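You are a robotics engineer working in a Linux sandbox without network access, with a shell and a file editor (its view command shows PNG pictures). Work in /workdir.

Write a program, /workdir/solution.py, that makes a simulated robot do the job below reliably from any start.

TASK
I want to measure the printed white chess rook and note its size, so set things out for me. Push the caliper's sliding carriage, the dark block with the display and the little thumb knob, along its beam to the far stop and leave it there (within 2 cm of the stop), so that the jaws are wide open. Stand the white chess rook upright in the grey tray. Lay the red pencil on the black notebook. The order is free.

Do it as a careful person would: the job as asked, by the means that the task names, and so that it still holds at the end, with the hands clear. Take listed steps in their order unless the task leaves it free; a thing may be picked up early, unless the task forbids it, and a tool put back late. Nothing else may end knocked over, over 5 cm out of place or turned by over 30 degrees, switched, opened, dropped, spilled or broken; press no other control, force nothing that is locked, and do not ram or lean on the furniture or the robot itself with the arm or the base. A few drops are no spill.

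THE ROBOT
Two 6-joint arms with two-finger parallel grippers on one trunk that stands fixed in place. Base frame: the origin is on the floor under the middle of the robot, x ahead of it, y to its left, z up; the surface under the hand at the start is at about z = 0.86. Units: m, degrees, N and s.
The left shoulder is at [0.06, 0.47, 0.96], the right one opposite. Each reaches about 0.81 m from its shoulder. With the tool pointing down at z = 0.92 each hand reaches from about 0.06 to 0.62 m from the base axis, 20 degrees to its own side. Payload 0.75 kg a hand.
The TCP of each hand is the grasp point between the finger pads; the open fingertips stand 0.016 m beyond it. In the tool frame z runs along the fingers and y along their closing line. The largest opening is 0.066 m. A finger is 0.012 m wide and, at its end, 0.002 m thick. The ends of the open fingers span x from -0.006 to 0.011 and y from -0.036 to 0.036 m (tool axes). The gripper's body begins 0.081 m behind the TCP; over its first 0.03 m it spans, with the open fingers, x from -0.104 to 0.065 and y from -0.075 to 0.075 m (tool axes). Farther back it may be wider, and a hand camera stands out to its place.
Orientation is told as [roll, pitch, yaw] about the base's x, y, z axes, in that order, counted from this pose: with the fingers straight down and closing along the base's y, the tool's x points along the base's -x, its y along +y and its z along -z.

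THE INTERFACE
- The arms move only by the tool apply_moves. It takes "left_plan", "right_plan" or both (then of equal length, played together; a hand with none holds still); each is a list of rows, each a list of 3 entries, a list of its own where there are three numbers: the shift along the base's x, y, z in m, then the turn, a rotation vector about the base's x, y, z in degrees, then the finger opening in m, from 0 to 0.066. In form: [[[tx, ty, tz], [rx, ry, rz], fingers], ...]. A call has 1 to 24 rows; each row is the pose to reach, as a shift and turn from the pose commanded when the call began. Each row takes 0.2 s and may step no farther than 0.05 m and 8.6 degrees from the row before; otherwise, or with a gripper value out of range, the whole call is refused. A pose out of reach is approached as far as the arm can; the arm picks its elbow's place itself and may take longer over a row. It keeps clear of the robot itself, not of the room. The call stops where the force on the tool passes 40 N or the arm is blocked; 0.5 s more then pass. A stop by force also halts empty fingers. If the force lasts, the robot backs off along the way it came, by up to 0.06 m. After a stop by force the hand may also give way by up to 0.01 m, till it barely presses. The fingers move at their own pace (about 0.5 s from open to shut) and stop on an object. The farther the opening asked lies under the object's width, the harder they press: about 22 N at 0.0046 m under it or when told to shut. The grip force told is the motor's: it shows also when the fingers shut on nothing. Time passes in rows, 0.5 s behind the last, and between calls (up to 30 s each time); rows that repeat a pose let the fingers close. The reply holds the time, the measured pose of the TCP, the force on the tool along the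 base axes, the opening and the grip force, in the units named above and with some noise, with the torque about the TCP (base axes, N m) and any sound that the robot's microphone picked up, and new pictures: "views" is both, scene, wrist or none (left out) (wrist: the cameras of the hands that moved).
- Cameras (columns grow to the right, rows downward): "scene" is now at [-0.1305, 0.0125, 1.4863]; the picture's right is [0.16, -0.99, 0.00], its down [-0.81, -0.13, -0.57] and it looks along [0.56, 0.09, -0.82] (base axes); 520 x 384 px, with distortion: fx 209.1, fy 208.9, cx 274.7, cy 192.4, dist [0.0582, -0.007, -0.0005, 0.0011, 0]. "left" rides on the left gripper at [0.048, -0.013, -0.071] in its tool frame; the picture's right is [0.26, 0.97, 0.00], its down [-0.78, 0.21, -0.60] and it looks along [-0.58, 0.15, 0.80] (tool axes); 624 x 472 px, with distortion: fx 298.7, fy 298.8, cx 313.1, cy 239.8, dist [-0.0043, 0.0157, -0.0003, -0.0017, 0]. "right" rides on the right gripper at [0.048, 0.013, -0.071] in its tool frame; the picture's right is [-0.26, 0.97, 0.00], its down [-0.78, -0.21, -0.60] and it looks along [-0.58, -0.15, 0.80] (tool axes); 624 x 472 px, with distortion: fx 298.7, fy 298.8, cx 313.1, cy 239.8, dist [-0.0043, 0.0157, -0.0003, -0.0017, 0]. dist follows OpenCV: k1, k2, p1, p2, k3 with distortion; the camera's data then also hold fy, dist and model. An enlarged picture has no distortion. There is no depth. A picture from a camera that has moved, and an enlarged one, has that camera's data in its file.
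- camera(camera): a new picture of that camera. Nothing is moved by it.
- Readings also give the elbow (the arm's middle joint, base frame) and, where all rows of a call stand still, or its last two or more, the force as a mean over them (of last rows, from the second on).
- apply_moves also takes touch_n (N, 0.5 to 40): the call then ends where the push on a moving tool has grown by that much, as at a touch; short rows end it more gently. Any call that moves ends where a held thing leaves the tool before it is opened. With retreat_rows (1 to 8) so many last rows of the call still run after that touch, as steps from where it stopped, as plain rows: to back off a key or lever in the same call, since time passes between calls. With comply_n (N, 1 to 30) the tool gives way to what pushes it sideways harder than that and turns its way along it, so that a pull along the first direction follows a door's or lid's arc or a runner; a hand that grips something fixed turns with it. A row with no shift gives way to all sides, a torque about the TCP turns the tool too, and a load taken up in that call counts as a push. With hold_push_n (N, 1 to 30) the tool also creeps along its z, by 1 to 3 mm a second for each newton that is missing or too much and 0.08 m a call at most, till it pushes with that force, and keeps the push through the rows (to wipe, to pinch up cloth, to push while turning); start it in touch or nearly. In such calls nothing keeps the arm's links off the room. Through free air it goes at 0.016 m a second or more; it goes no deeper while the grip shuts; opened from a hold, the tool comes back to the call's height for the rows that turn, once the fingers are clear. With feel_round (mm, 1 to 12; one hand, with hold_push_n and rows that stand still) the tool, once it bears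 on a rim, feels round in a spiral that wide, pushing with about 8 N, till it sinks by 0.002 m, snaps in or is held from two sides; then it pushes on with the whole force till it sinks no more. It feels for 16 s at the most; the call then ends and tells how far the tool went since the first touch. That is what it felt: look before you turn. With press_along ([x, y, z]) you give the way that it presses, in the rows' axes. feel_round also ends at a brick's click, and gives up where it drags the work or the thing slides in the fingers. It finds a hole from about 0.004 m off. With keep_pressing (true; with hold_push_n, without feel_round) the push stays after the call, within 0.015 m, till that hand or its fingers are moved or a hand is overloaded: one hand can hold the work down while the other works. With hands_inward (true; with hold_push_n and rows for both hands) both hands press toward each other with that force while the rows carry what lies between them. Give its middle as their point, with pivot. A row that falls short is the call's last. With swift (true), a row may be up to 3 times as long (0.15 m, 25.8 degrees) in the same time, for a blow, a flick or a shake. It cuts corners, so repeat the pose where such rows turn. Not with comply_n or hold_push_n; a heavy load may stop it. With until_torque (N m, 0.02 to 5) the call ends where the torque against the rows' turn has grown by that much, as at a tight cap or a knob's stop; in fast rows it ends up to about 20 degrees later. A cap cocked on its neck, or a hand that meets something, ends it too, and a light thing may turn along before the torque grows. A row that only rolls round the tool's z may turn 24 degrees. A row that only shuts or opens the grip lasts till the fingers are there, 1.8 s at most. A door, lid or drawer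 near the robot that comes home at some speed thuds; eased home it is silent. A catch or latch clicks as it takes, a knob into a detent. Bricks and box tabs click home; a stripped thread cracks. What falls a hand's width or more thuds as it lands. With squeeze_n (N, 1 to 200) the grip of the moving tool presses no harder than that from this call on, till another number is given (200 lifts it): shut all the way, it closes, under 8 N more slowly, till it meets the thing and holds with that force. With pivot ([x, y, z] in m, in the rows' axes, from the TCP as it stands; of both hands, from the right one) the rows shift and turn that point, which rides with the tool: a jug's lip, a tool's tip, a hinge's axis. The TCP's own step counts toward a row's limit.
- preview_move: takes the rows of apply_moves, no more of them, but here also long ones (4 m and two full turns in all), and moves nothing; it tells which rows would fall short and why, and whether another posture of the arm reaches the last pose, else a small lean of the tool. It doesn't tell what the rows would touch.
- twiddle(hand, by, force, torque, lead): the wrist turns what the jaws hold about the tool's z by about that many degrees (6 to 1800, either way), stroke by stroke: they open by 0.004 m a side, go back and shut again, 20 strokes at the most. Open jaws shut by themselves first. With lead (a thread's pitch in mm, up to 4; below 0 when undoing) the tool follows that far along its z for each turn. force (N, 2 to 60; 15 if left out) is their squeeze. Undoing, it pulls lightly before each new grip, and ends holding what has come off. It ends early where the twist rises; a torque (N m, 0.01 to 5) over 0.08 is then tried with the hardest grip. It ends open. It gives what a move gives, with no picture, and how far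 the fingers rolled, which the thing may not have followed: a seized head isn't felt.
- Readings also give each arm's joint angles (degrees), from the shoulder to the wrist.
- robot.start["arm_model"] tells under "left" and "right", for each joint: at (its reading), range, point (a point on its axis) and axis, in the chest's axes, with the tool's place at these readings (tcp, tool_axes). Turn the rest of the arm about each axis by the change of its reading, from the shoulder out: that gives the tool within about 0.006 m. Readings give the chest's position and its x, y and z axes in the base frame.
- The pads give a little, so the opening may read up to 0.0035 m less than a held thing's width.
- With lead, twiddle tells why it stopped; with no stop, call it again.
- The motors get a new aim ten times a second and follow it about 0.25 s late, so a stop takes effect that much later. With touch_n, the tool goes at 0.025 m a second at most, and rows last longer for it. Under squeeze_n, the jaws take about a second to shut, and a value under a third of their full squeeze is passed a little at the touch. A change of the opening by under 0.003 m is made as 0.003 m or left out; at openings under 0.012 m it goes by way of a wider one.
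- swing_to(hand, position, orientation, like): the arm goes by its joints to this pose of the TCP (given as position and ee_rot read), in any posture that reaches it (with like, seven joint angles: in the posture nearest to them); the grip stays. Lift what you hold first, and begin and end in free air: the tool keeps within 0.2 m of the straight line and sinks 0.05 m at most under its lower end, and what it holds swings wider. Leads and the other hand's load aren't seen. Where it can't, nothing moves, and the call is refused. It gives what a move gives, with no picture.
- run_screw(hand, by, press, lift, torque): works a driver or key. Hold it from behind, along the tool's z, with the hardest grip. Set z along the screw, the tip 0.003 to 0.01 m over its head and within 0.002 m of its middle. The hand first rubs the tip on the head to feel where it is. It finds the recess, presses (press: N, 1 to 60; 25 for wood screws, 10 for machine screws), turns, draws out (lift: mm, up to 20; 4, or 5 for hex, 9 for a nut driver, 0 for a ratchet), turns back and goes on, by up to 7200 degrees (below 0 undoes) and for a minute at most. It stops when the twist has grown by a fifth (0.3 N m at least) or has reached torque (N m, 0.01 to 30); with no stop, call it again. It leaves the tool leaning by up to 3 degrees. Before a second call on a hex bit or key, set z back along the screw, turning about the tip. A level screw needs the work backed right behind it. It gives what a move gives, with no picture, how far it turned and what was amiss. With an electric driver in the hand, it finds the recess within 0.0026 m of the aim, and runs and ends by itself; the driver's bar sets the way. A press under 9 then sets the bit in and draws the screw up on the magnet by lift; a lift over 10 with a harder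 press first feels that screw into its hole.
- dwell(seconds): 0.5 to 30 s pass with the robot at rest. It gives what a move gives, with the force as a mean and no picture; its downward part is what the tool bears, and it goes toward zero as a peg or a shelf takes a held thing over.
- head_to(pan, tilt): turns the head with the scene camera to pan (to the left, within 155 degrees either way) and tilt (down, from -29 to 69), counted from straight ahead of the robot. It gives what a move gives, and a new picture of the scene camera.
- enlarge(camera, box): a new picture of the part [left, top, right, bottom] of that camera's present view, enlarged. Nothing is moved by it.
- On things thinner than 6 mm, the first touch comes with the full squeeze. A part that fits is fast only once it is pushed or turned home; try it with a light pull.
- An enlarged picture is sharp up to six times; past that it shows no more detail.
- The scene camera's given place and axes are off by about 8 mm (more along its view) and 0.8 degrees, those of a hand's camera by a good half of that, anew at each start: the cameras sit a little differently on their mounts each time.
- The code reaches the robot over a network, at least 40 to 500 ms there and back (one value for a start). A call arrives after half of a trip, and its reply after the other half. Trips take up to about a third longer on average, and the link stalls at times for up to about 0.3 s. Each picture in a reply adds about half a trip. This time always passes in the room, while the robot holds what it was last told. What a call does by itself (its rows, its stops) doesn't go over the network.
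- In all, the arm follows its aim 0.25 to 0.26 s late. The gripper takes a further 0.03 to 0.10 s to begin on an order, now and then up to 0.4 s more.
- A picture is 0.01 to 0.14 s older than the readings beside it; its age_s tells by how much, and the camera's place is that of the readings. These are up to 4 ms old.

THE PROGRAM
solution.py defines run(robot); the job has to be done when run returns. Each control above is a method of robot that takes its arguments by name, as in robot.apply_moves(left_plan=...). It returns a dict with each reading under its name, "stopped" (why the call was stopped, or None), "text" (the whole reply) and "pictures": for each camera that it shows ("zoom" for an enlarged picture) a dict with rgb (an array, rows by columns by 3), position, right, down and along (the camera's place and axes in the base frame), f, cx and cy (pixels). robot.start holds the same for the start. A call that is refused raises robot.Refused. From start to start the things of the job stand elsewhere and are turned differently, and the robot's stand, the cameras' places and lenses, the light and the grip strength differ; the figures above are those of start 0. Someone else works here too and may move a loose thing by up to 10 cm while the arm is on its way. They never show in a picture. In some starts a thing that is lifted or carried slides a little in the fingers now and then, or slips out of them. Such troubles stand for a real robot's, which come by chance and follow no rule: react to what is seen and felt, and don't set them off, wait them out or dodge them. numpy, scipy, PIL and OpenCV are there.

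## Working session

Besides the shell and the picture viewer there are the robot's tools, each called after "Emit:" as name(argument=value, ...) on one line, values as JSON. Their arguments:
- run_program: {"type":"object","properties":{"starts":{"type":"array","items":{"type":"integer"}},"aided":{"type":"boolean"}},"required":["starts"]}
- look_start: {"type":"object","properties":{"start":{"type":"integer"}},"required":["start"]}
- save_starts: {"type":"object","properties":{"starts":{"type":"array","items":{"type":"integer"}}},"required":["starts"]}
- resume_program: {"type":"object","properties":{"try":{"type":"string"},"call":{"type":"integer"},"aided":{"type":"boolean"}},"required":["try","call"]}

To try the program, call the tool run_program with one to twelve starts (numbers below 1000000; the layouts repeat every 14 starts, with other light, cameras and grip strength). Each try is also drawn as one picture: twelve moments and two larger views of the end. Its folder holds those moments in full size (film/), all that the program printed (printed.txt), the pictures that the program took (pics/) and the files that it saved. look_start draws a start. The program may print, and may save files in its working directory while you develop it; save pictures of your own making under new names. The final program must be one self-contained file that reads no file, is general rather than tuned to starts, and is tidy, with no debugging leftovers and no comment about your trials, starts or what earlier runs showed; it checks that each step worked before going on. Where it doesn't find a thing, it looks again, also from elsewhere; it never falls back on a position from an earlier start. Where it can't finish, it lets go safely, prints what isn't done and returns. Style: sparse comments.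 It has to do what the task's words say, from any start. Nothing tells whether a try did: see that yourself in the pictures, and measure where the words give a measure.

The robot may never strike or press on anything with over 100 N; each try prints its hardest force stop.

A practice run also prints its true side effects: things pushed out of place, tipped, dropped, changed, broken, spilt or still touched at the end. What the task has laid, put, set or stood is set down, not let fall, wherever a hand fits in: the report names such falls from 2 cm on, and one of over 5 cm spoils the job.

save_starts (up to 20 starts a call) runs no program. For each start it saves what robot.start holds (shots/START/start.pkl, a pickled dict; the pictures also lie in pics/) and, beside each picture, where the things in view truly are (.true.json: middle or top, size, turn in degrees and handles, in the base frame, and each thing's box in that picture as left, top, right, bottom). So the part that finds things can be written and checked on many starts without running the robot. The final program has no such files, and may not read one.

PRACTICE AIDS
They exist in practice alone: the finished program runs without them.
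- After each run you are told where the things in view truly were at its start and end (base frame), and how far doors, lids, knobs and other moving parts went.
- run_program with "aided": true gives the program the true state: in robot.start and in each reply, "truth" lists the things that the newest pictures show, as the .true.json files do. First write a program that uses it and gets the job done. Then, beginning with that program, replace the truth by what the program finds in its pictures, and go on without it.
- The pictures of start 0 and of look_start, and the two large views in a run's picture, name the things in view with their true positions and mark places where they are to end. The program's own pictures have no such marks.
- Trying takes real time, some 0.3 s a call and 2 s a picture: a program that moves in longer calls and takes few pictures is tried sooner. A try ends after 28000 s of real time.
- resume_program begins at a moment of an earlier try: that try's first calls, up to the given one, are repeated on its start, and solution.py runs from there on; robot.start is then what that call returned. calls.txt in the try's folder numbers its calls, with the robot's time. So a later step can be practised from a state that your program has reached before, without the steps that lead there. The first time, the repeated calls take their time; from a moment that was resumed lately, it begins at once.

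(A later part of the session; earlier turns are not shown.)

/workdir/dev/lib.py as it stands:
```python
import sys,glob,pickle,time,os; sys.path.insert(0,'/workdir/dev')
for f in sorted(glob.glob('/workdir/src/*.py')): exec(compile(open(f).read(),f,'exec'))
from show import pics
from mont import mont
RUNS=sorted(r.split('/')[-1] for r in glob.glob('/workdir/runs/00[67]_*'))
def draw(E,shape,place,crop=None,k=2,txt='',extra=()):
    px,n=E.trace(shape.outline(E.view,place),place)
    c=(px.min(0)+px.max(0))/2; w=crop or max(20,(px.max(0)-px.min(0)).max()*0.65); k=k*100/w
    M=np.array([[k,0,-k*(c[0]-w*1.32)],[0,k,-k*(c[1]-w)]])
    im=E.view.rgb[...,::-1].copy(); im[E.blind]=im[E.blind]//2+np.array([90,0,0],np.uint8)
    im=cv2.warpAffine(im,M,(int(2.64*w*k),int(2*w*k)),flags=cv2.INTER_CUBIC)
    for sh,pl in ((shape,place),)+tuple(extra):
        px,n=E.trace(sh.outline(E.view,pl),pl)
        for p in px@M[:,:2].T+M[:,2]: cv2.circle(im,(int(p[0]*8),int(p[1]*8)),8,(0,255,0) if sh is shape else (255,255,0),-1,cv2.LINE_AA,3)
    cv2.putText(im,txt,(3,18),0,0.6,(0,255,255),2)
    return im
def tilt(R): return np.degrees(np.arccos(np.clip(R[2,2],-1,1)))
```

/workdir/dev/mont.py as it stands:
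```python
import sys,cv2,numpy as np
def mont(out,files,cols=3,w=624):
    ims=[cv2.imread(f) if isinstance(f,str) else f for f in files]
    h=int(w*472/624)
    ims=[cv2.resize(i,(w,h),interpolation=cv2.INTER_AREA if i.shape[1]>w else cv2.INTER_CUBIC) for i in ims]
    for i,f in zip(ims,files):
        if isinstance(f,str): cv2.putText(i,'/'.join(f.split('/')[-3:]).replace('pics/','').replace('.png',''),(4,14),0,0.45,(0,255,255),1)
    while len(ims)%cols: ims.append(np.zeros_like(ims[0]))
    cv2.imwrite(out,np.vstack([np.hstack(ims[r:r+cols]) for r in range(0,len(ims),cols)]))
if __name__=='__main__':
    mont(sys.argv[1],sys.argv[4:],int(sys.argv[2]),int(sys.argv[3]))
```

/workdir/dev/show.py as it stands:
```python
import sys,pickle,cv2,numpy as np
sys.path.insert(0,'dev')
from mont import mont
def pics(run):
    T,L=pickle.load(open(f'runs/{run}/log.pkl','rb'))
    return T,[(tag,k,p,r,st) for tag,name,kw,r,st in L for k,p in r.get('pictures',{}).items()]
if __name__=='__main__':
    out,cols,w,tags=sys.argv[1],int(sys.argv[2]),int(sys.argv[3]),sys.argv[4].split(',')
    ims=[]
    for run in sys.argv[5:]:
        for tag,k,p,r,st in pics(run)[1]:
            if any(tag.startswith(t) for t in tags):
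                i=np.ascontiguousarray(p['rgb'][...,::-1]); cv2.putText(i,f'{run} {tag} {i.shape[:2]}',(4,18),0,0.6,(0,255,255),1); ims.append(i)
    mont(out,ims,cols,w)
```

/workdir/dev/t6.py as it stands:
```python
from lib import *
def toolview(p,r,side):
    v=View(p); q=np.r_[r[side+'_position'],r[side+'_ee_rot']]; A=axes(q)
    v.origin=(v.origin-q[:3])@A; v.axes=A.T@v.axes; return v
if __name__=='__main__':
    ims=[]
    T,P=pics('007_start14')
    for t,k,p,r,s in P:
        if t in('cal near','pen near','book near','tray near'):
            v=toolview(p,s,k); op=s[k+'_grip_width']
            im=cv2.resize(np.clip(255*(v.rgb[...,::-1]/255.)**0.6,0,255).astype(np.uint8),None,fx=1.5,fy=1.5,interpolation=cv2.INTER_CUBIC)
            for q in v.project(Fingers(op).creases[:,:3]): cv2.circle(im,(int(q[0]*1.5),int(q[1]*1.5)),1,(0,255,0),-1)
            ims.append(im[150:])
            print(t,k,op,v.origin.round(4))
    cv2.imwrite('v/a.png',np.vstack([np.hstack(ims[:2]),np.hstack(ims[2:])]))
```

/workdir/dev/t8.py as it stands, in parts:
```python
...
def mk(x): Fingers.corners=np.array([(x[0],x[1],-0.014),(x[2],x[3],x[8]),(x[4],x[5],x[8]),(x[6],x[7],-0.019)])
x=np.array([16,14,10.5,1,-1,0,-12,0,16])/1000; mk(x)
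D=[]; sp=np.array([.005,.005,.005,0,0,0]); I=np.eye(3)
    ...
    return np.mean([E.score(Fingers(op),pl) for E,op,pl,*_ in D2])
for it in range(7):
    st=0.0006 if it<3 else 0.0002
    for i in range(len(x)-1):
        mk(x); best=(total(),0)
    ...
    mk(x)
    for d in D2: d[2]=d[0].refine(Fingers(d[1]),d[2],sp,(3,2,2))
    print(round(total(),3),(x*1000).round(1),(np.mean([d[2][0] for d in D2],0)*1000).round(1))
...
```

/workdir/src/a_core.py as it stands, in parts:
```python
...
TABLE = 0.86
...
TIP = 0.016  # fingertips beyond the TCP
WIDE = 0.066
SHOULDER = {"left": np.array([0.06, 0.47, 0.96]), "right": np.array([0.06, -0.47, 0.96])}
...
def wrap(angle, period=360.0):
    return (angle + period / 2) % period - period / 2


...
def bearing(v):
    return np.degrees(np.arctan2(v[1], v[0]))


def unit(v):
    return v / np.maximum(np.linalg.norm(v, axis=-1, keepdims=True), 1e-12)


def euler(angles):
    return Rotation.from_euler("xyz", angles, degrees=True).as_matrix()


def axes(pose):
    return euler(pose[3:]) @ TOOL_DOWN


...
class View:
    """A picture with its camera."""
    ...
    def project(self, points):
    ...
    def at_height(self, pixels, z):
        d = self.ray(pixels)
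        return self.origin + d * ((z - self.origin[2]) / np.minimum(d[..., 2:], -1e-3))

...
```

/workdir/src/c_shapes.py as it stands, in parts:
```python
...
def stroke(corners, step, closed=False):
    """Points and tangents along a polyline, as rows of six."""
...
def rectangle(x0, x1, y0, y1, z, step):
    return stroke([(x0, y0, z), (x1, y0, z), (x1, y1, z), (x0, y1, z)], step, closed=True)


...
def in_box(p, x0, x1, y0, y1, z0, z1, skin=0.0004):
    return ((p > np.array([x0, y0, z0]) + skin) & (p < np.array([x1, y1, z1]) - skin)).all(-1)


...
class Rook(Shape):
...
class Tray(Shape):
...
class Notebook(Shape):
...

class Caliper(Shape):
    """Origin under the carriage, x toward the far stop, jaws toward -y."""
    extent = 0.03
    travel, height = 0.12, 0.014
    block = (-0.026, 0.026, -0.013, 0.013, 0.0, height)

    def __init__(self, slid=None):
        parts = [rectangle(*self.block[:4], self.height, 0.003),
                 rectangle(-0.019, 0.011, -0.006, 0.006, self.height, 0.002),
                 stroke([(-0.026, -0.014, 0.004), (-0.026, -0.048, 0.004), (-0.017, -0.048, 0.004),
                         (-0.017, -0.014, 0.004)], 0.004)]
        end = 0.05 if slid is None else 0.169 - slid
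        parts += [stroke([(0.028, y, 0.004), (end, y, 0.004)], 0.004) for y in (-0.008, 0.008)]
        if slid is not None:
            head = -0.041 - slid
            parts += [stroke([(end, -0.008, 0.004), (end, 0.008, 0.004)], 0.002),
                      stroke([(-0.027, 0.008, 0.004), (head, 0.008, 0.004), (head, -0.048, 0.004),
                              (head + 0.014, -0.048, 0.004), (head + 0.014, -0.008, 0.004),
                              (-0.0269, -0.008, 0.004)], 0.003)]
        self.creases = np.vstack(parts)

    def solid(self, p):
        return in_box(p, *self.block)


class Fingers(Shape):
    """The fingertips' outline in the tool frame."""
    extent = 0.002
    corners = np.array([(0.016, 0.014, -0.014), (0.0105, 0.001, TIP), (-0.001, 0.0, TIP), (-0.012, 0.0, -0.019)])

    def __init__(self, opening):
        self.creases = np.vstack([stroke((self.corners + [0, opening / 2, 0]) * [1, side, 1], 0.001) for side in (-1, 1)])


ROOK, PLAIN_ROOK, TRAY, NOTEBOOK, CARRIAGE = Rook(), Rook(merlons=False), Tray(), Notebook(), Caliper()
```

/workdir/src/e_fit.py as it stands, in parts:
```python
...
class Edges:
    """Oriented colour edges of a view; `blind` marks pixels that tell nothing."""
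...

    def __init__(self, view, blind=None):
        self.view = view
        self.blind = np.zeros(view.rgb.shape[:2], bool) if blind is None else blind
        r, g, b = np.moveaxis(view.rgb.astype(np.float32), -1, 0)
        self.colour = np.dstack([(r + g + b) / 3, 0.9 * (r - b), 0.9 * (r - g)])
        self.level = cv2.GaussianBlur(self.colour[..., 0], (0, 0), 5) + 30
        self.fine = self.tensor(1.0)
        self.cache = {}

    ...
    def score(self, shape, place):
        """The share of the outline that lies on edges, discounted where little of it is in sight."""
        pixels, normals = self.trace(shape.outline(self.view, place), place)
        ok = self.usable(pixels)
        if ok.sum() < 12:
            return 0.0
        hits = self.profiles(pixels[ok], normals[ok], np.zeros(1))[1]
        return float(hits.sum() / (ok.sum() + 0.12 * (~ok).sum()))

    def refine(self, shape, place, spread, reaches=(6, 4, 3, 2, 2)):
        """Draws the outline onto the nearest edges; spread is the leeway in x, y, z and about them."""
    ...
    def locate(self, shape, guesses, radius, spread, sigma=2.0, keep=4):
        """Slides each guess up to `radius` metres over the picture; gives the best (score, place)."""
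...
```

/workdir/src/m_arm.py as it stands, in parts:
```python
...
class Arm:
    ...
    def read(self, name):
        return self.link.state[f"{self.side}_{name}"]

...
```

```bash
cd /workdir; sed -i 's/^x=np.array(\[16,14,10.5,1,-1,0,-12,0,16\])/x=np.array([16,12.4,8.9,1.3,-0.7,0.7,-9.6,2.4,16])/; s/for it in range(7)/for it in range(4)/; s/st=0.0006 if it<3 else 0.0002/st=0.0002/; s/for i in range(len(x)-1)/for i in (0,1,2,3,4,6,7)/; s/,(3,2,2))/,(3,2,2)); d[2]=d[0].refine(Fingers(d[1]),d[2],sp,(2,2))/' dev/t8.py; python3 dev/t8.py | head -20
```

```text
84 84
0.877 [16.  12.   8.7  1.5 -0.7  0.7 -9.6  2.6 16. ] [-1.8  0.1  3.7]
0.871 [16.  11.6  8.7  1.7 -0.7  0.7 -9.6  2.8 16. ] [-1.9  0.1  4.3]
0.872 [16.  11.6  8.5  1.9 -0.9  0.7 -9.6  2.8 16. ] [-1.9  0.1  4.3]
0.869 [16.  11.2  8.5  1.9 -0.9  0.7 -9.6  2.8 16. ] [-1.8  0.1  4.5]

 start2 left: rnear 0.81 [ 47.6 -10.  -67.7] tnear 0.64 [ 48.4 -11.6 -71.5] p far 0.89 [ 50.  -12.7 -75.9] pnear 0.91 [ 50.7 -13.1 -77.1] 
 start2 right: c far 0.94 [ 48.5  13.6 -74.8] cnear 0.95 [ 48.6  13.5 -74.7] 
 start8 left: p far 0.88 [ 47.7  -9.8 -71.4] pnear 0.93 [ 48.1 -10.1 -72.3] 
 start8 right: rnear 0.68 [ 43.5   8.9 -64.8] tnear 0.75 [ 47.1  12.3 -76.6] c far 0.87 [ 46.   11.8 -73.9] cnear 0.87 [ 46.   11.9 -73.9] 
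 start14 left: rnear 0.79 [ 54.2 -10.4 -79. ] tnear 0.73 [ 55.5 -10.5 -82.5] p far 0.82 [ 54.3 -10.3 -79.4] pnear 0.93 [ 54.9 -10.3 -81. ] 
 start14 right: c far 0.91 [ 48.2  12.  -70.5] cnear 0.92 [ 48.2  12.  -70.5] 
 start15 left: rnear 0.76 [ 43.8 -14.2 -76.7] tnear 0.79 [ 44.3 -14.4 -78.3] p far 0.94 [ 43.7 -14.3 -76.2] pnear 0.94 [ 44.  -14.4 -77.4] 
 start15 right: c far 0.92 [ 46.7  14.5 -70.6] cnear 0.92 [ 46.7  14.5 -70.6] 
 start17 left: rnear 0.93 [ 48.6 -10.  -72.4] tnear 0.8 [ 49.4 -10.1 -74.6] p far 0.8 [ 48.7 -10.2 -72.4] pnear 0.92 [ 49.6 -10.5 -74.7] 
 start17 right: c far 0.95 [ 48.2  13.3 -76.2] cnear 0.95 [ 48.2  13.3 -76.2] 
 start18 left: p far 0.89 [ 43.4 -14.6 -73.3] pnear 0.92 [ 43.9 -14.7 -74.6] 
 start18 right: rnear 0.78 [ 51.8  12.4 -78. ] tnear 0.85 [ 53.   12.5 -80.7] c far 0.94 [ 52.   12.4 -78. ] cnear 0.94 [ 52.   12.3 -77.9] 
 start19 left: rnear 0.9 [ 51.3 -14.7 -75.9] tnear 0.69 [ 50.8 -14.3 -74.7] p far 0.92 [ 51.2 -14.8 -75.9] pnear 0.93 [ 51.7 -14.8 -76.9] 
 start19 right: c far 0.93 [ 54.7   9.7 -78.7] cnear 0.92 [ 54.7   9.7 -78.7] 
```

```bash
cd /workdir
python3 - <<'E'
s=open('src/c_shapes.py').read()
a=s.index('class Caliper(Shape)'); 
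s=s[:a]+'''class Caliper(Shape):
    """Origin under the middle of the beam, x toward the far stop, jaws toward -y."""
    extent = 0.03
    half, travel, height = 0.105, 0.12, 0.014

    def __init__(self, slid):
        self.slid, c, a, z = slid, slid - 0.064, self.half, 0.004
        self.top = np.array([c, 0, self.height])
        self.block = (c - 0.026, c + 0.026, -0.013, 0.013, 0.0, self.height)
        self.creases = np.vstack([
            rectangle(*self.block[:4], self.height, 0.003),
            rectangle(c - 0.019, c + 0.011, -0.006, 0.006, self.height, 0.002),
            stroke([(c - 0.026, -0.014, z), (c - 0.026, -0.048, z), (c - 0.017, -0.048, z), (c - 0.017, -0.014, z)], 0.004),
            stroke([(c + 0.026, -0.008, z), (a, -0.008, z), (a, 0.008, z), (c + 0.026, 0.008, z)], 0.004),
            stroke([(c - 0.026, 0.008, z), (-a, 0.008, z), (-a, -0.048, z), (0.014 - a, -0.048, z),
                    (0.014 - a, -0.008, z), (c - 0.026, -0.008, z)], 0.003)])

    def solid(self, p):
        return in_box(p, *self.block)


class Fingers(Shape):
    """The fingertips' outline in the tool frame."""
    extent = 0.002
    corners = np.array([(0.016, 0.0114, -0.014), (0.0087, 0.001, TIP), (-0.0006, 0.0003, TIP), (-0.0094, 0.0021, -0.019)])

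    def __init__(self, opening):
        self.opening = opening
        self.creases = np.vstack([stroke(self.finger(self.corners, side), 0.001) for side in (-1, 1)])

    def finger(self, points, side):
        return (np.array(points) + [0, self.opening / 2, 0]) * [1, side, 1]

    def cover(self, view, place):
        """The pixels that the fingers hide."""
        rim = np.vstack([(0.017, 0.09, -0.014), self.corners, (-0.021, 0.003, -0.064), (0.0, 0.06, -0.07)])
        mask = np.zeros(view.rgb.shape[:2], np.uint8)
        for side in (-1, 1):
            pixels = view.project(self.finger(rim, side) @ place[1].T + place[0])
            cv2.fillPoly(mask, [np.round(pixels).astype(np.int32)], 1)
        return cv2.dilate(mask, np.ones((9, 9), np.uint8)) > 0


ROOK, PLAIN_ROOK, TRAY, NOTEBOOK = Rook(), Rook(merlons=False), Tray(), Notebook()
'''
open('src/c_shapes.py','w').write(s)
E
cat > dev/t9.py <<'E'
from lib import *
from t6 import toolview
def lens(run,side):
    best=(0,None)
    for t,k,p,r,s in pics(run)[1]:
        s=s or r
        if k==side and s[k+'_grip_width']>0.064 and t in('start','cal far','pen far'):
            E=Edges(toolview(p,s,k)); d=unit(E.view.origin)
            sc,pl=E.locate(Fingers(s[k+'_grip_width']),[(d*q,np.eye(3)) for q in np.arange(-.012,.0121,.002)],0.012,[.005,.005,.005,0,0,0],keep=3)
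            if __name__=='__main__': print(run,side,t,round(sc,2),((E.view.origin-pl[0])*1000).round(1))
            if sc>best[0]: best=(sc,E.view.origin-pl[0])
    return best[1]
def handview(p,s,k,L):
    v=View(p); q=np.r_[s[k+'_position'],s[k+'_ee_rot']]; v.origin=q[:3]+axes(q)@L
    return Edges(v,Fingers(s[k+'_grip_width']).cover(v,(q[:3],axes(q))))
if __name__=='__main__':
    ims=[]
    for run in RUNS[:4]:
        L={k:lens(run,k) for k in SHOULDER}
        for t,k,p,r,s in pics(run)[1]:
            if t in('cal near','pen near','book near','tray near') and run in RUNS[1:3]:
                E=handview(p,s,k,L[k]); im=np.clip(255*(E.view.rgb[...,::-1]/255.)**0.6,0,255).astype(np.uint8); m=E.blind.astype(np.uint8); im[(m-cv2.erode(m,np.ones((3,3))))>0]=(0,255,0); ims.append(im)
    mont('v/a.png',ims,4,400)
E
python3 dev/t9.py
```

```text
006_start2 left start 0.86 [ 49.5 -12.4 -74.4]
006_start2 left pen far 0.89 [ 49.4 -12.5 -74.2]
006_start2 right start 0.94 [ 48.1  13.2 -73.1]
006_start2 right cal far 0.95 [ 48.   13.3 -73.1]
006_start8 left start 0.89 [ 47.   -9.8 -69.7]
006_start8 left pen far 0.89 [ 47.2  -9.6 -69.7]
006_start8 right start 0.84 [ 45.4  11.7 -72.1]
006_start8 right cal far 0.88 [ 45.5  11.6 -72.1]
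007_start14 left start 0.81 [ 53.5 -10.1 -77.4]
007_start14 left pen far 0.83 [ 53.7 -10.1 -77.6]
007_start14 right start 0.92 [ 47.6  11.9 -68.9]
007_start14 right cal far 0.91 [ 47.7  11.8 -68.9]
007_start15 left start 0.89 [ 43.2 -14.  -74.2]
007_start15 left pen far 0.95 [ 43.2 -14.  -74.4]
007_start15 right start 0.91 [ 46.2  14.  -68.8]
007_start15 right cal far 0.92 [ 46.2  14.3 -69. ]
```

View /workdir/v/a.png

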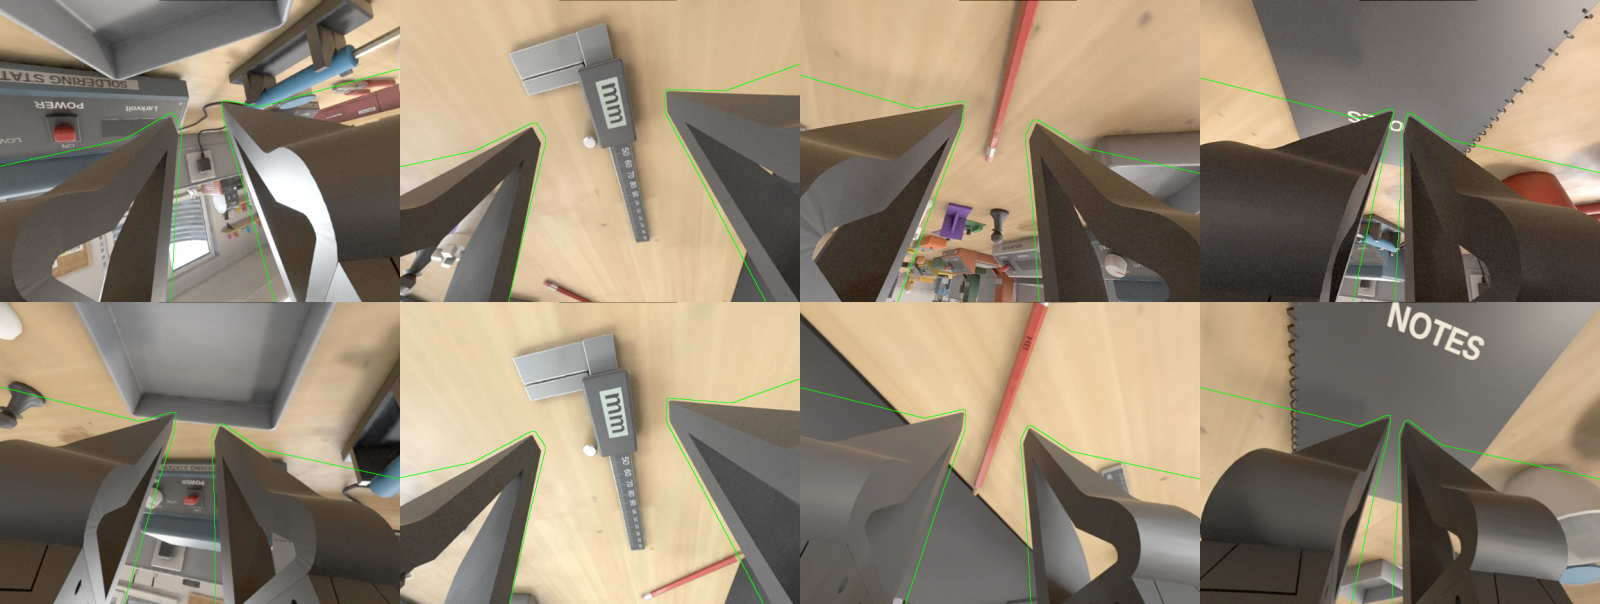

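```bash
cd /workdir; python3 - <<'E'
s=open('src/c_shapes.py').read()
s=s.replace("np.vstack([(0.017, 0.09, -0.014), self.corners, (-0.021, 0.003, -0.064), (0.0, 0.06, -0.07)])","np.vstack([(0.02, 0.08, -0.028), (0.02, 0.016, -0.028), self.corners, (-0.021, 0.003, -0.064),\n                         (0.0, 0.06, -0.07)])")
open('src/c_shapes.py','w').write(s)
E
cat > src/g_find.py <<'E'


# ---------------------------------------------------------------- finding things

def mosaic(pictures):
    """One view from several enlargements by the same camera."""
    f = max(p["f"] for p in pictures)
    centres = np.array([[p["cx"], p["cy"]] for p in pictures])
    scales = np.array([[f / p["f"]] for p in pictures])
    centre = (centres * scales).max(0)
    size = (centre + (np.array([p["rgb"].shape[1::-1] for p in pictures]) - centres) * scales).max(0).astype(int)
    rgb = np.zeros((size[1], size[0], 3), np.uint8)
    for p, k, shift in zip(pictures, scales[:, 0], centre - centres * scales):
        cv2.warpAffine(np.ascontiguousarray(p["rgb"], np.uint8), np.c_[k * np.eye(2), shift], rgb.shape[1::-1], rgb,
                       cv2.INTER_LINEAR, cv2.BORDER_TRANSPARENT)
    return View(dict(pictures[0], rgb=rgb, f=f, fy=f, cx=centre[0], cy=centre[1]))


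def hues(view):
    """Per pixel: brightness, warmth (red over blue) and redness (red over green), all logarithmic."""
    r, g, b = np.moveaxis(np.log(cv2.GaussianBlur(view.rgb.astype(np.float32), (0, 0), 0.7) + 12), -1, 0)
    return (r + g + b) / 3, r - b, r - g


def ramp(value, low, high):
    return np.clip((value - low) / (high - low), 0, 1).astype(np.float32)


def redness(view):
    _, warm, red = hues(view)
    return ramp(red, 0.38, 0.62) * ramp(warm - red, 0.55, 0.35)


class Grid:
    """Cells on the bench, onto which pictures are drawn as if seen from above."""

    def __init__(self, low, high, cell):
        self.low, self.cell = np.array(low[:2], float), cell
        self.xy = np.stack(np.meshgrid(*(np.arange(low[k], high[k], cell) for k in (0, 1)), indexing="ij"), -1)

    def draw(self, view, image, z, unknown=np.nan):
        at = view.project(np.dstack([self.xy, np.full(self.xy.shape[:2], z)])).astype(np.float32)
        return cv2.remap(image.astype(np.float32), at[..., 0], at[..., 1], cv2.INTER_LINEAR, borderValue=unknown)

    def value(self, layer, points):
        cells = np.moveaxis((points[..., :2] - self.low) / self.cell, -1, 0)
        return ndimage.map_coordinates(layer, cells, order=1, mode="nearest")

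    @staticmethod
    def within(offsets, yaw, half):
        return (np.abs(offsets @ euler([0, 0, yaw])[:2, :2]) <= half).all(-1)

    def bars(self, evidence, half, rim, step, count):
        """The rectangles that best stand out from their surroundings, as (score, xy, yaw)."""
        n = int(np.hypot(*(np.array(half) + rim)) / self.cell) + 1
        offsets = np.stack(np.meshgrid(*[np.arange(-n, n + 1) * self.cell] * 2, indexing="ij"), -1)
        yaws, scores = np.arange(0, 180, step), []
        for yaw in yaws:
            inner = self.within(offsets, yaw, half)
            outer = self.within(offsets, yaw, np.array(half) + rim) & ~inner
            scores.append(cv2.filter2D(evidence, -1, (inner / inner.sum() - outer / outer.sum()).astype(np.float32)))
        best, turn, found = np.max(scores, 0), np.argmax(scores, 0), []
        for _ in range(count):
            at = np.unravel_index(best.argmax(), best.shape)
            found.append((float(best[at]), self.xy[at], yaws[turn[at]]))
            best[self.within(self.xy - self.xy[at], yaws[turn[at]], np.maximum(half, 0.02))] = -1
        return found


def upright(xy, yaw, z=TABLE):
    return np.r_[xy[:2], z], euler([0, 0, yaw])


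def yaw_of(place):
    return bearing(place[1][:, 0])


def find_pencil(edges, grid, z):
    """The straight red bar of the pencil's size, as (score, place)."""
    red = grid.draw(edges.view, np.where(edges.blind, np.nan, redness(edges.view)), z + PENCIL_RADIUS)
    score, xy, yaw = grid.bars(np.nan_to_num(red, nan=0.15), (PENCIL_PAINT, PENCIL_RADIUS), 0.009, 3, 1)[0]
    weight = np.nan_to_num(red) * grid.within(grid.xy - xy, yaw, (PENCIL_PAINT + 0.01, 0.01))
    if weight.sum() * grid.cell ** 2 < 1e-4:
        return 0.0, upright(xy, yaw, z)
    points, weight = grid.xy[weight > 0], weight[weight > 0]
    mean = np.average(points, 0, weight)
    way = np.linalg.eigh(np.cov(points.T, aweights=weight))[1][:, 1]
    return score, upright(mean + way * ((xy - mean) @ way), bearing(way), z)


def find_caliper(edges, places, slides, radius, spread, sigma):
    """Fits the beam and the carriage's position on it, as (score, place, caliper)."""
    fits = [(*edges.locate(c, places, radius, spread, sigma, keep=1), c) for c in map(Caliper, slides)]
    _, place, caliper = max(fits, key=lambda f: f[0])
    for step in (0.002, 0.0007):
        options = [Caliper(s) for s in np.clip(caliper.slid + step * np.arange(-5, 6), 0, Caliper.travel)]
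        places = [[(place[0] - k * (c.slid - caliper.slid) * place[1][:, 0], place[1]) for k in (0, 1)] for c in options]
        place, caliper = max(((p, c) for c, pair in zip(options, places) for p in pair),
                             key=lambda f: edges.score(f[1], f[0]))
        place = edges.refine(caliper, place, np.array(spread), (3, 2, 2))
    return edges.score(caliper, place), place, caliper


class Survey:
    """What the scene camera shows of the bench; things that it doesn't find are None."""
    LOW, HIGH = (0.13, -0.46), (0.76, 0.66)
    FLAT = [0.005, 0.005, 0, 0, 0, 8]

    def __init__(self, view, zoom):
        self.view, self.zoom = view, zoom
        self.edges = Edges(view, view.rgb.max(-1) == 0)
        self.grid = Grid(self.LOW, self.HIGH, 0.003)
        middle = Grid((0.26, -0.3), (0.56, 0.5), 0.005)
        self.light, warm, red = (h - np.nanmedian(middle.draw(view, h, TABLE)) for h in hues(view))
        self.grey = ramp(warm, -0.14, -0.28) * ramp(warm, -0.85, -0.65) * ramp(np.abs(red - 0.4 * warm), 0.22, 0.12)
        self.foreign = (np.abs(warm) > 0.17) | (np.abs(red) > 0.13)
        self.white = ramp(warm, -0.12, -0.28) * ramp(self.light, -0.15, 0.15)

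    def look_for(self, shape, z, rim, count):
        evidence = self.grid.draw(self.view, self.grey, TABLE + z, 0.5)
        return [(fill, xy, yaw) for fill, xy, yaw in self.grid.bars(evidence, shape, rim, 5, count)]
E
sed -i 's/^WIDE = 0.066/WIDE = 0.066\nPENCIL_RADIUS, PENCIL_PAINT = 0.004, 0.069  # the second is half the length of its red part/' src/a_core.py
cat > dev/t10.py <<'E'
from lib import *
rows=[]
for run in RUNS:
    T,P=pics(run); t0=time.time(); S=Survey(mosaic([p for t,k,p,r,s in P if t=='survey']),None); o=run[4:]+' '
    def err(n,xy,yaw): return f"{((xy[:2]-T[n]['centre'][:2])*1000).round().astype(int)} {wrap(yaw-T[n]['yaw'],180):.0f}"
    for n,sh,half,z in (('notebook',NOTEBOOK,NOTEBOOK.half,0.012),('parts tray',TRAY,TRAY.half+0.005,0.016)):
        o+='\n   '+n[-4:]
        for fill,xy,yaw in S.look_for(half,z,0.015,3):
            sc,pl=S.edges.locate(sh,[upright(xy,yaw+d) for d in(-12,-8,-4,0,4,8,12)+((82,86,90,94,98) if sh is TRAY else ())],0.02,S.FLAT,1.5,keep=2)
            o+=f" | {fill:.2f} {sc:.2f} {err(n,pl[0],yaw_of(pl))}"
    o+='\n   cal'
    for fill,xy,yaw in S.look_for((0.1,0.011),0.004,0.012,2):
        sc,pl,c=find_caliper(S.edges,[upright(xy,yaw+d) for d in(-3,0,3,177,180,183)],np.linspace(0,.12,9),0.03,S.FLAT,1.5)
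        o+=f" | {fill:.2f} {sc:.2f} {err('caliper',pl[0]+[.02,0,0],yaw_of(pl))} {c.slid:.3f}"
    sc,pl=find_pencil(S.edges,Grid(S.LOW,S.HIGH,0.002),TABLE); o+=f"  pen {sc:.2f} {err('pencil',pl[0],yaw_of(pl))} t={time.time()-t0:.1f}"
    print(o)
    g=Grid(S.LOW,S.HIGH,0.0024)
    rows.append(np.hstack([np.dstack([g.draw(S.view,S.view.rgb[...,k],TABLE,0) for k in (2,1,0)]),255*np.dstack([g.draw(S.view,m,TABLE,0) for m in (S.grey,S.white,redness(S.view))])])[::-1,::-1].astype(np.uint8))
cv2.imwrite('v/a.png',np.vstack([np.hstack([rows[i],rows[j]]) for i,j in((0,1),(3,6),(9,13))]))
E
python3 dev/t10.py
```

```text
start2 
   book | 0.90 0.81 [-7  5] -89 | 0.51 0.40 [ 250 -238] 43 | 0.43 0.41 [-299  147] 67
   tray | 0.84 0.84 [-1  2] 0 | 0.55 0.35 [-28 337] 50 | 0.51 0.43 [-309  196] -43
   cal | 0.64 0.74 [ 2 -8] 1 0.003 | 0.51 0.53 [332 414] 88 0.000  pen 0.83 [-1  6] 2 t=2.3
start8 
   book | 0.94 0.65 [-20   4] -87 | 0.66 0.60 [ 386 -693] 45 | 0.54 0.32 [198 289] -44
   tray | 0.83 0.82 [-20  16] 0 | 0.67 0.34 [-129  635] -45 | 0.64 0.44 [170 422] 55
   cal | 0.68 0.74 [-9 21] 0 0.001 | 0.53 0.59 [-149 -166] 1 0.113  pen 0.73 [-17  17] 1 t=2.1
start14 
   book | 0.93 0.83 [ 5 -3] 89 | 0.75 0.61 [ 367 -347] 68 | 0.68 0.62 [ 365 -634] 68
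   tray | 0.87 0.83 [-4  2] 1 | 0.62 0.61 [ 156 -602] -87 | 0.62 0.44 [-423  -55] 14
   cal | 0.69 0.74 [2 7] -0 0.003 | 0.47 0.33 [129 575] 23 0.119  pen 0.79 [-1 -1] 1 t=2.1
start15 
   book | 0.80 0.75 [24 -9] -90 | 0.59 0.44 [-196  178] 50 | 0.58 0.49 [-198   56] 49
   tray | 0.76 0.79 [ 32 -15] 1 | 0.59 0.37 [125 278] -73 | 0.51 0.32 [-80 241] -52
   cal | 0.78 0.61 [413 164] 4 0.116 | 0.72 0.72 [ 24 -28] -1 0.003  pen 0.84 [ 28 -23] 0 t=2.0
start17 
   book | 0.96 0.87 [ -3 -16] -89 | 0.69 0.64 [ 382 -382] -86 | 0.68 0.60 [ 380 -668] -87
   tray | 0.81 0.85 [ -8 -10] -0 | 0.55 0.34 [-362  503] -19 | 0.55 0.33 [ 62 307] 1
   cal | 0.67 0.75 [-5 -5] -0 0.003 | 0.49 0.59 [-151 -263] -0 0.086  pen 0.80 [ -6 -13] 0 t=2.1
start18 
   book | 0.94 0.82 [ 14 -22] 90 | 0.72 0.64 [ 363 -425] 84 | 0.66 0.58 [ 354 -708] 85
   tray | 0.88 0.84 [  1 -11] -0 | 0.62 0.39 [-288 -274] 15 | 0.60 0.38 [-287 -223] 15
   cal | 0.69 0.73 [ 1 -4] -1 0.001 | 0.48 0.41 [157 594] 9 0.065  pen 0.58 [  5 -16] -1 t=2.4
start19 
   book | 0.95 0.85 [-10 -21] 90 | 0.70 0.64 [ 361 -451] -86 | 0.67 0.61 [ 375 -736] -87
   tray | 0.82 0.86 [-11  -7] 1 | 0.56 0.59 [ 184 -270] 9 | 0.55 0.51 [ 141 -327] 9
   cal | 0.68 0.75 [-4 -4] -0 0.003 | 0.49 0.40 [139 633] -3 0.001  pen 0.82 [ -5 -13] 0 t=2.1
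start20 
   book | 0.79 0.61 [14 -1] 90 | 0.50 0.57 [-199  261] -25 | 0.49 0.53 [-218  117] -25
   tray | 0.84 0.86 [13 -4] 0 | 0.72 0.56 [302 112] -83 | 0.70 0.61 [294 -11] -89
   cal | 0.69 0.75 [ 8 -6] -1 0.003 | 0.55 0.54 [389 414] -89 0.112  pen 0.79 [18 -2] -0 t=2.2
start21 
   book | 0.97 0.79 [8 7] -90 | 0.57 0.61 [ 390 -639] -1 | 0.53 0.60 [ 393 -352] 1
   tray | 0.78 0.85 [6 8] 1 | 0.69 0.53 [150  24] 89 | 0.68 0.62 [152 -89] 89
   cal | 0.67 0.75 [ 7 10] -0 0.003 | 0.49 0.37 [ 34 633] -88 0.000  pen 0.60 [4 7] -0 t=2.1
start23 
   book | 0.89 0.87 [-4  5] 90 | 0.68 0.61 [ 431 -278] -16 | 0.60 0.58 [ 433 -564] -15
   tray | 0.83 0.86 [-1  3] 1 | 0.58 0.39 [-420 -373] 5 | 0.58 0.39 [-421 -278] 5
   cal | 0.65 0.75 [ 1 -3] 0 0.003 | 0.49 0.40 [-43 558] -76 0.000  pen 0.65 [1 8] 0 t=2.1
start24 
   book | 0.91 0.74 [ 8 -5] -90 | 0.64 0.63 [ 402 -355] -41 | 0.58 0.59 [ 396 -641] -41
   tray | 0.82 0.86 [ 5 -3] -1 | 0.66 0.51 [237  -2] -28 | 0.63 0.63 [ 238 -112] -25
   cal | 0.70 0.74 [6 1] -1 0.003 | 0.48 0.34 [ 92 493] -50 0.111  pen 0.39 [327 322] 9 t=2.3
start25 
   book | 0.88 0.81 [-5 -4] -90 | 0.65 0.61 [ 431 -560] 40 | 0.56 0.43 [ 423 -828] -50
   tray | 0.72 0.79 [-12  -1] 1 | 0.64 0.57 [ 104 -638] -23 | 0.55 0.41 [-457  336] 79
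   cal | 0.69 0.73 [-6  5] -0 0.003 | 0.50 0.32 [ 26 524] 50 0.089  pen 0.73 [0 3] 0 t=2.3
start26 
   book | 0.76 0.71 [-9  8] 90 | 0.68 0.62 [ 477 -305] -77 | 0.64 0.59 [ 475 -591] -77
   tray | 0.81 0.88 [-2  7] 1 | 0.57 0.67 [ 172 -215] 87 | 0.56 0.60 [177 110] -86
   cal | 0.70 0.75 [-3  4] 0 0.003 | 0.49 0.61 [-149 -287] 0 0.116  pen 0.78 [3 9] 0 t=2.3
start27 
   book | 0.69 0.47 [25 10] 90 | 0.58 0.51 [-234  186] -5 | 0.56 0.46 [-235   94] -5
   tray | 0.62 0.35 [ -9 339] 18 | 0.59 0.78 [39  9] -1 | 0.51 0.49 [-297  208] 5
   cal | 0.71 0.76 [18 -3] -1 0.003 | 0.60 0.56 [416 423] -88 0.117  pen 0.39 [469 566] 3 t=2.4
```

View /workdir/v/a.png

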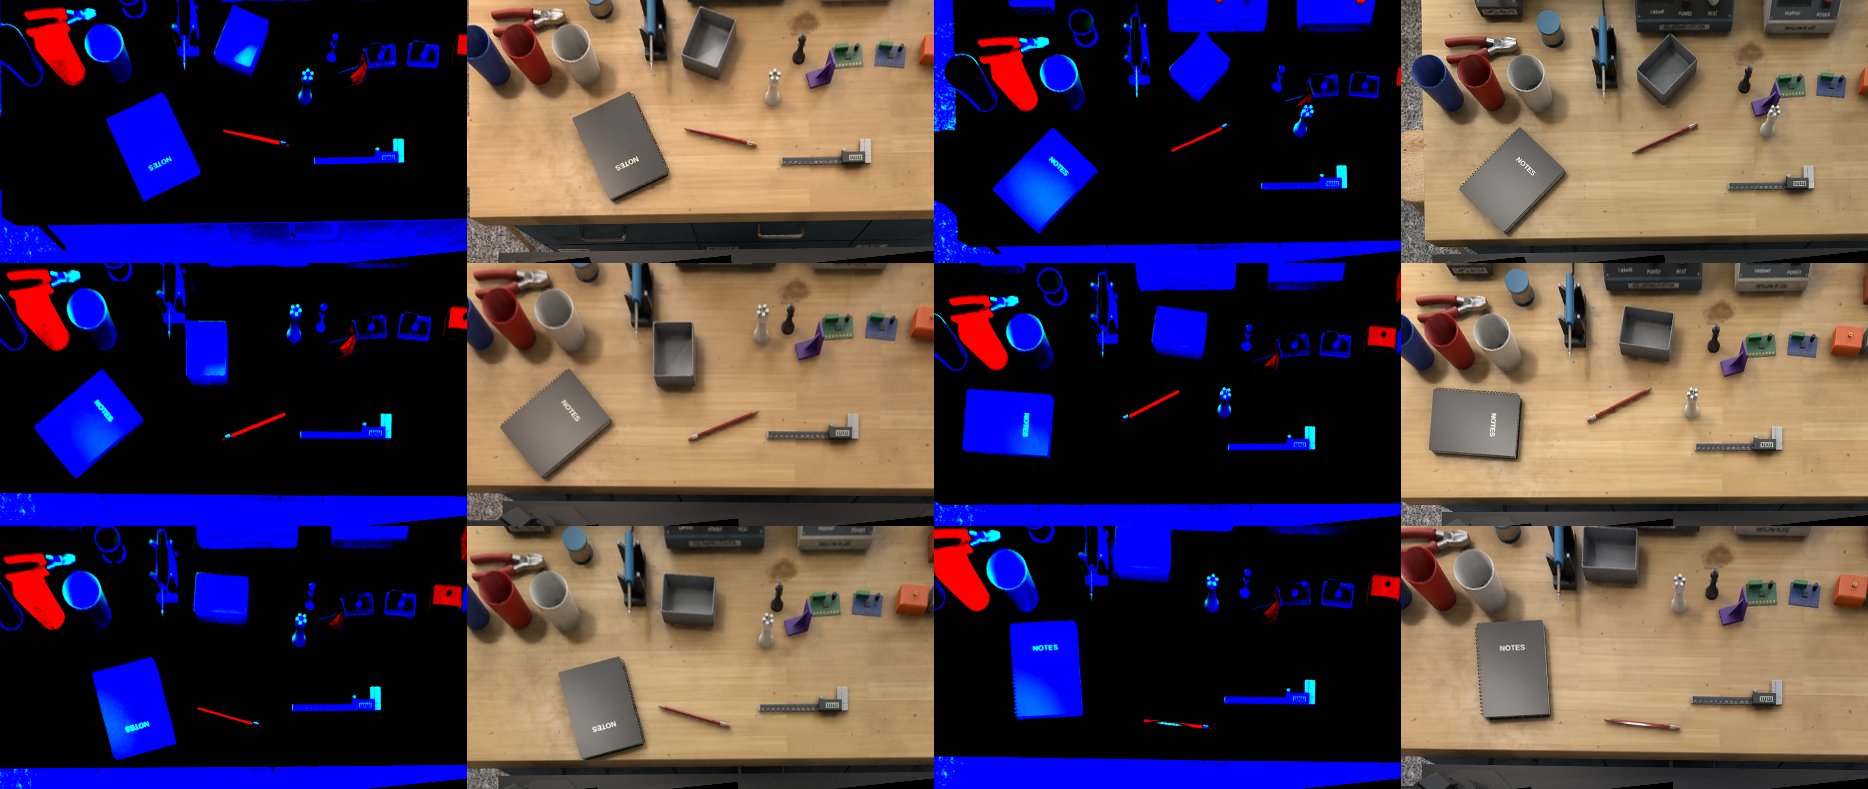

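```bash
cd /workdir; python3 - <<'E'
s=open('src/g_find.py').read()
a=s.index('def hues(view)'); b=s.index('class Grid')
s=s[:a]+'''def ramp(value, low, high):
    return np.clip((value - low) / (high - low), 0, 1).astype(np.float32)


class Colours:
    """How grey, white and red each pixel is, judged against the wood in the same picture."""

    def __init__(self, view):
        r, g, b = np.moveaxis(np.log(cv2.GaussianBlur(view.rgb.astype(np.float32), (0, 0), 0.7) + 12), -1, 0)
        light, warm, tint = (r + g + b) / 3, r - b, 0.6 * r - g + 0.4 * b
        wood = (warm > 0.2) & (warm < 0.8) & (np.abs(tint) < 0.12) & (light > 4.3)
        usual = [np.median(h[wood]) for h in (light, warm, tint)] if wood.mean() > 0.02 else (5.2, 0.45, 0.0)
        light, warm, tint = light - usual[0], warm - usual[1], tint - usual[2]
        self.light = light
        self.grey = ramp(warm, -0.14, -0.28) * ramp(warm, -0.85, -0.65) * ramp(np.abs(tint), 0.22, 0.12)
        self.white = self.grey * ramp(light, -0.2, 0.1)
        self.red = ramp(tint, 0.07, 0.22) * ramp(r - b, -0.1, 0.1) * ramp(g - b, 0.55, 0.35)
        self.foreign = (np.abs(warm + 0.04) > 0.2) | (np.abs(tint) > 0.1)


'''+s[b:]
a=s.index('def find_pencil'); b=s.index('def find_caliper')
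s=s[:a]+'''def find_pencil(edges, grid, z):
    """The straight red bar of the pencil's size, which may bear a white gleam, as (score, place)."""
    colours = Colours(edges.view)
    red, white = (grid.draw(edges.view, np.where(edges.blind, np.nan, c), z + PENCIL_RADIUS)
                  for c in (colours.red, colours.white))
    paint = np.maximum(red, 0.7 * white * (ndimage.maximum_filter(np.nan_to_num(red), int(0.03 / grid.cell)) > 0.4))
    score, xy, yaw = grid.bars(np.nan_to_num(paint, nan=0.15), (PENCIL_PAINT, PENCIL_RADIUS), 0.009, 3, 1)[0]
    weight = np.nan_to_num(paint) * grid.within(grid.xy - xy, yaw, (PENCIL_PAINT, 0.009))
    if weight.sum() * grid.cell ** 2 < 1e-4:
        return 0.0, upright(xy, yaw, z)
    points, weight = grid.xy[weight > 0], weight[weight > 0]
    mean = np.average(points, 0, weight)
    way = np.linalg.eigh(np.cov(points.T, aweights=weight))[1][:, 1]
    return score, upright(mean + way * ((xy - mean) @ way), bearing(way), z)


'''+s[b:]
a=s.index('class Survey')
s=s[:a]+'''class Survey:
    """What the scene camera shows of the bench; things that it doesn't find are None."""
    LOW, HIGH = (0.13, -0.46), (0.78, 0.68)
    LEEWAY = [0.01, 0.01, 0.008, 0, 0, 8]

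    def __init__(self, view, zoom):
        self.view, self.zoom = view, zoom
        self.edges, self.colours = Edges(view, view.rgb.max(-1) == 0, unseen=1.0), Colours(view)
        self.grid = Grid(self.LOW, self.HIGH, 0.003)
        self.notebook = self.find_box(NOTEBOOK, NOTEBOOK.half, 1.3)
        self.tray = self.find_box(TRAY, TRAY.half + 0.005, 1.25)
        self.caliper, self.slid = self.find_caliper()
        score, pencil = find_pencil(self.edges, Grid(self.LOW, self.HIGH, 0.002), TABLE)
        self.pencil = pencil if score > 0.48 else None
        self.notes = [round(score, 2)]
        self.rook = self.find_rook()

    def grey_bars(self, half, z, count):
        return self.grid.bars(self.grid.draw(self.view, self.colours.grey, TABLE + z, 0.5), half, 0.014, 5, count)

    def grounded(self, place):
        """The place moved along the line of sight onto the table."""
        return self.view.at_height(self.view.project(place[0]), TABLE), place[1]

    def find_box(self, shape, half, least):
        best = (least, None)
        for fill, xy, yaw in self.grey_bars(half, 0.6 * shape.height, 4):
            guesses = [upright(xy, yaw + turn + d) for turn in (0, 90) for d in range(-12, 13, 4)]
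            score, place = self.edges.locate(shape, guesses, 0.02, self.LEEWAY, 1.5, keep=2)
            print(type(shape).__name__[0], round(fill, 2), round(score, 2), end=' ')
            if fill + score > best[0]:
                best = (fill + score, self.grounded(place))
        return best[1]

    def find_caliper(self):
        fits = [find_caliper(self.edges, [upright(xy, yaw + turn + d) for turn in (0, 180) for d in (-3, 0, 3)],
                             np.linspace(0, Caliper.travel, 9), 0.03, self.LEEWAY, 1.5)
                for _, xy, yaw in self.grey_bars((0.1, 0.011), 0.004, 3)]
        print('C', [round(f[0], 2) for f in fits], end=' ')
        score, place, caliper = max(fits, key=lambda f: f[0])
        return (self.grounded(place), caliper.slid) if score > 0.62 else (None, None)

    def find_rook(self):
        white = ndimage.gaussian_filter(self.grid.draw(self.view, self.colours.white, TABLE + 0.05, 0.0), 2.0)
        peaks = (white == ndimage.maximum_filter(white, 9)) & (white > 0.1)
        fits = [self.edges.locate(ROOK, [upright(xy, a) for a in range(0, 72, 12)], 0.015, self.LEEWAY, 1.0, keep=1)
                for xy in self.grid.xy[peaks]]
        fits.sort(key=lambda f: -f[0])
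        print('R', len(fits), [round(f[0], 2) for f in fits[:3]], end=' ')
        return self.grounded(fits[0][1])
'''
open('src/g_find.py','w').write(s)
s=open('src/e_fit.py').read()
s=s.replace('''def __init__(self, view, blind=None):
        self.view = view''','''def __init__(self, view, blind=None, unseen=0.12):
        self.view, self.unseen = view, unseen''').replace("0.12 * (~ok).sum()","self.unseen * (~ok).sum()")
open('src/e_fit.py','w').write(s)
E
cat > dev/t10.py <<'E'
from lib import *
for run in RUNS:
    T,P=pics(run); t0=time.time(); print(run[4:],end=' '); S=Survey(mosaic([p for t,k,p,r,s in P if t=='survey']),None)
    def err(n,pl): return 'NONE' if pl is None else f"{((pl[0][:2]-T[n]['centre'][:2])*1000).round().astype(int)} {wrap(yaw_of(pl)-T[n]['yaw'],90):.0f}"
    print('\n    ',err('notebook',S.notebook),err('parts tray',S.tray),err('caliper',S.caliper),S.slid,err('pencil',S.pencil),S.notes,err('chess rook',S.rook),round(time.time()-t0,1))
E
python3 dev/t10.py
```

```text
start2 N 0.84 0.79 N 0.49 0.15 N 0.42 0.29 N 0.39 0.31 T 0.82 0.84 T 0.65 0.41 T 0.62 0.3 T 0.62 0.36 C [0.74, 0.51, 0.43] R 46 [0.49, 0.46, 0.36] 
     [-9  4] 1 [-1  2] 0 [-18  -8] 1 0.0034000000000000002 [-1  2] 1 [0.84] [183 260] -21 6.5
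start8 N 0.91 0.76 N 0.7 0.41 N 0.61 0.32 N 0.6 0.34 T 0.82 0.84 T 0.57 0.4 T 0.55 0.26 T 0.52 0.33 C [0.76, 0.37, 0.53] R 51 [0.57, 0.38, 0.35] 
     [-19   5] 1 [-19  17] 0 [-29  20] 0 0.0013 [-17  19] 1 [0.85] [-12  20] 22 6.8
start14 N 0.9 0.86 N 0.59 0.51 N 0.56 0.44 N 0.56 0.35 T 0.84 0.84 T 0.75 0.61 T 0.72 0.34 T 0.65 0.3 C [0.75, 0.63, 0.33] R 36 [0.42, 0.38, 0.34] 
     [ 4 -3] -0 [-4  2] 1 [-18   6] -0 0.0027 [-1 -1] 1 [0.84] [-1  5] -45 5.9
start15 N 0.69 0.84 N 0.61 0.31 N 0.6 0.29 N 0.59 0.29 T 0.75 0.81 T 0.74 0.4 T 0.71 0.37 T 0.63 0.45 C [0.74, 0.54, 0.56] R 42 [0.44, 0.44, 0.32] 
     [ 26 -10] -0 [ 32 -15] 1 [  4 -27] -1 0.0034000000000000002 [ 28 -23] 0 [0.83] [150 244] -35 5.8
start17 N 0.93 0.91 N 0.66 0.53 N 0.58 0.52 N 0.57 0.31 T 0.77 0.86 T 0.7 0.33 T 0.61 0.32 T 0.54 0.25 C [0.75, 0.61, 0.62] R 40 [0.44, 0.42, 0.31] 
     [ -3 -14] 0 [-8 -9] -0 [-25  -6] -0 0.0027 [ -6 -13] 0 [0.86] [199 210] 38 6.1
start18 N 0.91 0.87 N 0.63 0.5 N 0.56 0.33 N 0.55 0.49 T 0.88 0.84 T 0.61 0.25 T 0.61 0.32 T 0.59 0.25 C [0.36, 0.74, 0.62] R 43 [0.47, 0.44, 0.33] 
     [ 14 -20] -1 [  1 -11] -0 [-19  -6] -1 0.0027 [  7 -16] -1 [0.79] [  0 -10] 40 7.3
start19 N 0.95 0.86 N 0.63 0.52 N 0.59 0.54 N 0.58 0.31 T 0.79 0.87 T 0.72 0.38 T 0.56 0.32 T 0.55 0.3 C [0.76, 0.37, 0.61] R 42 [0.43, 0.43, 0.32] 
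     [-10 -21] -0 [-10  -7] 1 [-24  -4] -0 0.0027 [ -5 -13] 0 [0.84] [232 255] -30 7.1
start20 N 0.7 0.45 N 0.7 0.8 N 0.63 0.42 N 0.53 0.33 T 0.8 0.85 T 0.64 0.45 T 0.62 0.25 T 0.6 0.35 C [0.75, 0.36, 0.63] R 32 [0.43, 0.35, 0.34] 
     [15  1] -1 [13 -4] 0 [-12  -6] -1 0.0027 [20 -2] -0 [0.83] [13 -4] 39 6.0
start21 N 0.96 0.79 N 0.72 0.42 N 0.71 0.55 N 0.5 0.31 T 0.78 0.85 T 0.63 0.3 T 0.57 0.29 T 0.53 0.61 C [0.75, 0.65, 0.37] R 40 [0.43, 0.38, 0.3] 
     [8 7] 0 [6 8] 1 [-13  10] -0 0.0027 [4 7] -0 [0.8] [8 9] -11 6.7
start23 N 0.81 0.87 N 0.67 0.5 N 0.52 0.3 N 0.52 0.36 T 0.77 0.86 T 0.72 0.34 T 0.58 0.24 T 0.58 0.35 C [0.75, 0.6, 0.4] R 35 [0.46, 0.4, 0.3] 
     [-4  5] -0 [-1  3] 1 [-19  -3] 0 0.0027 [1 6] 0 [0.85] [3 1] 38 5.4
start24 N 0.83 0.84 N 0.66 0.43 N 0.66 0.54 N 0.51 0.27 T 0.78 0.87 T 0.58 0.29 T 0.54 0.36 T 0.52 0.6 C [0.75, 0.62, 0.34] R 45 [0.49, 0.43, 0.31] 
     [ 8 -4] 0 [ 5 -3] -1 [-14   0] -1 0.0027 [ 6 -4] -0 [0.59] [6 0] -39 6.4
start25 N 0.86 0.87 N 0.66 0.53 N 0.61 0.52 N 0.57 0.33 T 0.75 0.57 T 0.74 0.31 T 0.69 0.8 T 0.56 0.33 C [0.74, 0.31, 0.27] R 32 [0.47, 0.33, 0.31] 
     [-4 -1] 0 [-12  -1] 1 [-26   4] -0 0.0027 [0 3] 0 [0.83] [-7  1] 5 5.5
start26 N 0.69 0.83 N 0.66 0.53 N 0.52 0.45 N 0.52 0.3 T 0.79 0.88 T 0.64 0.31 T 0.56 0.35 T 0.54 0.24 C [0.75, 0.6, 0.27] R 34 [0.41, 0.41, 0.3] 
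     [-8  9] -0 [-1  7] 1 [-23   4] -0 0.0027 [ 5 10] 0 [0.85] [-2  6] 41 5.9
start27 N 0.62 0.31 N 0.59 0.21 N 0.58 0.29 N 0.57 0.47 T 0.65 0.45 T 0.64 0.36 T 0.6 0.6 T 0.58 0.84 C [0.77, 0.56, 0.43] R 32 [0.41, 0.39, 0.32] 
     NONE [39  8] 0 [-2 -2] -1 0.0027 [21 14] -1 [0.74] [33  3] 14 5.3
```

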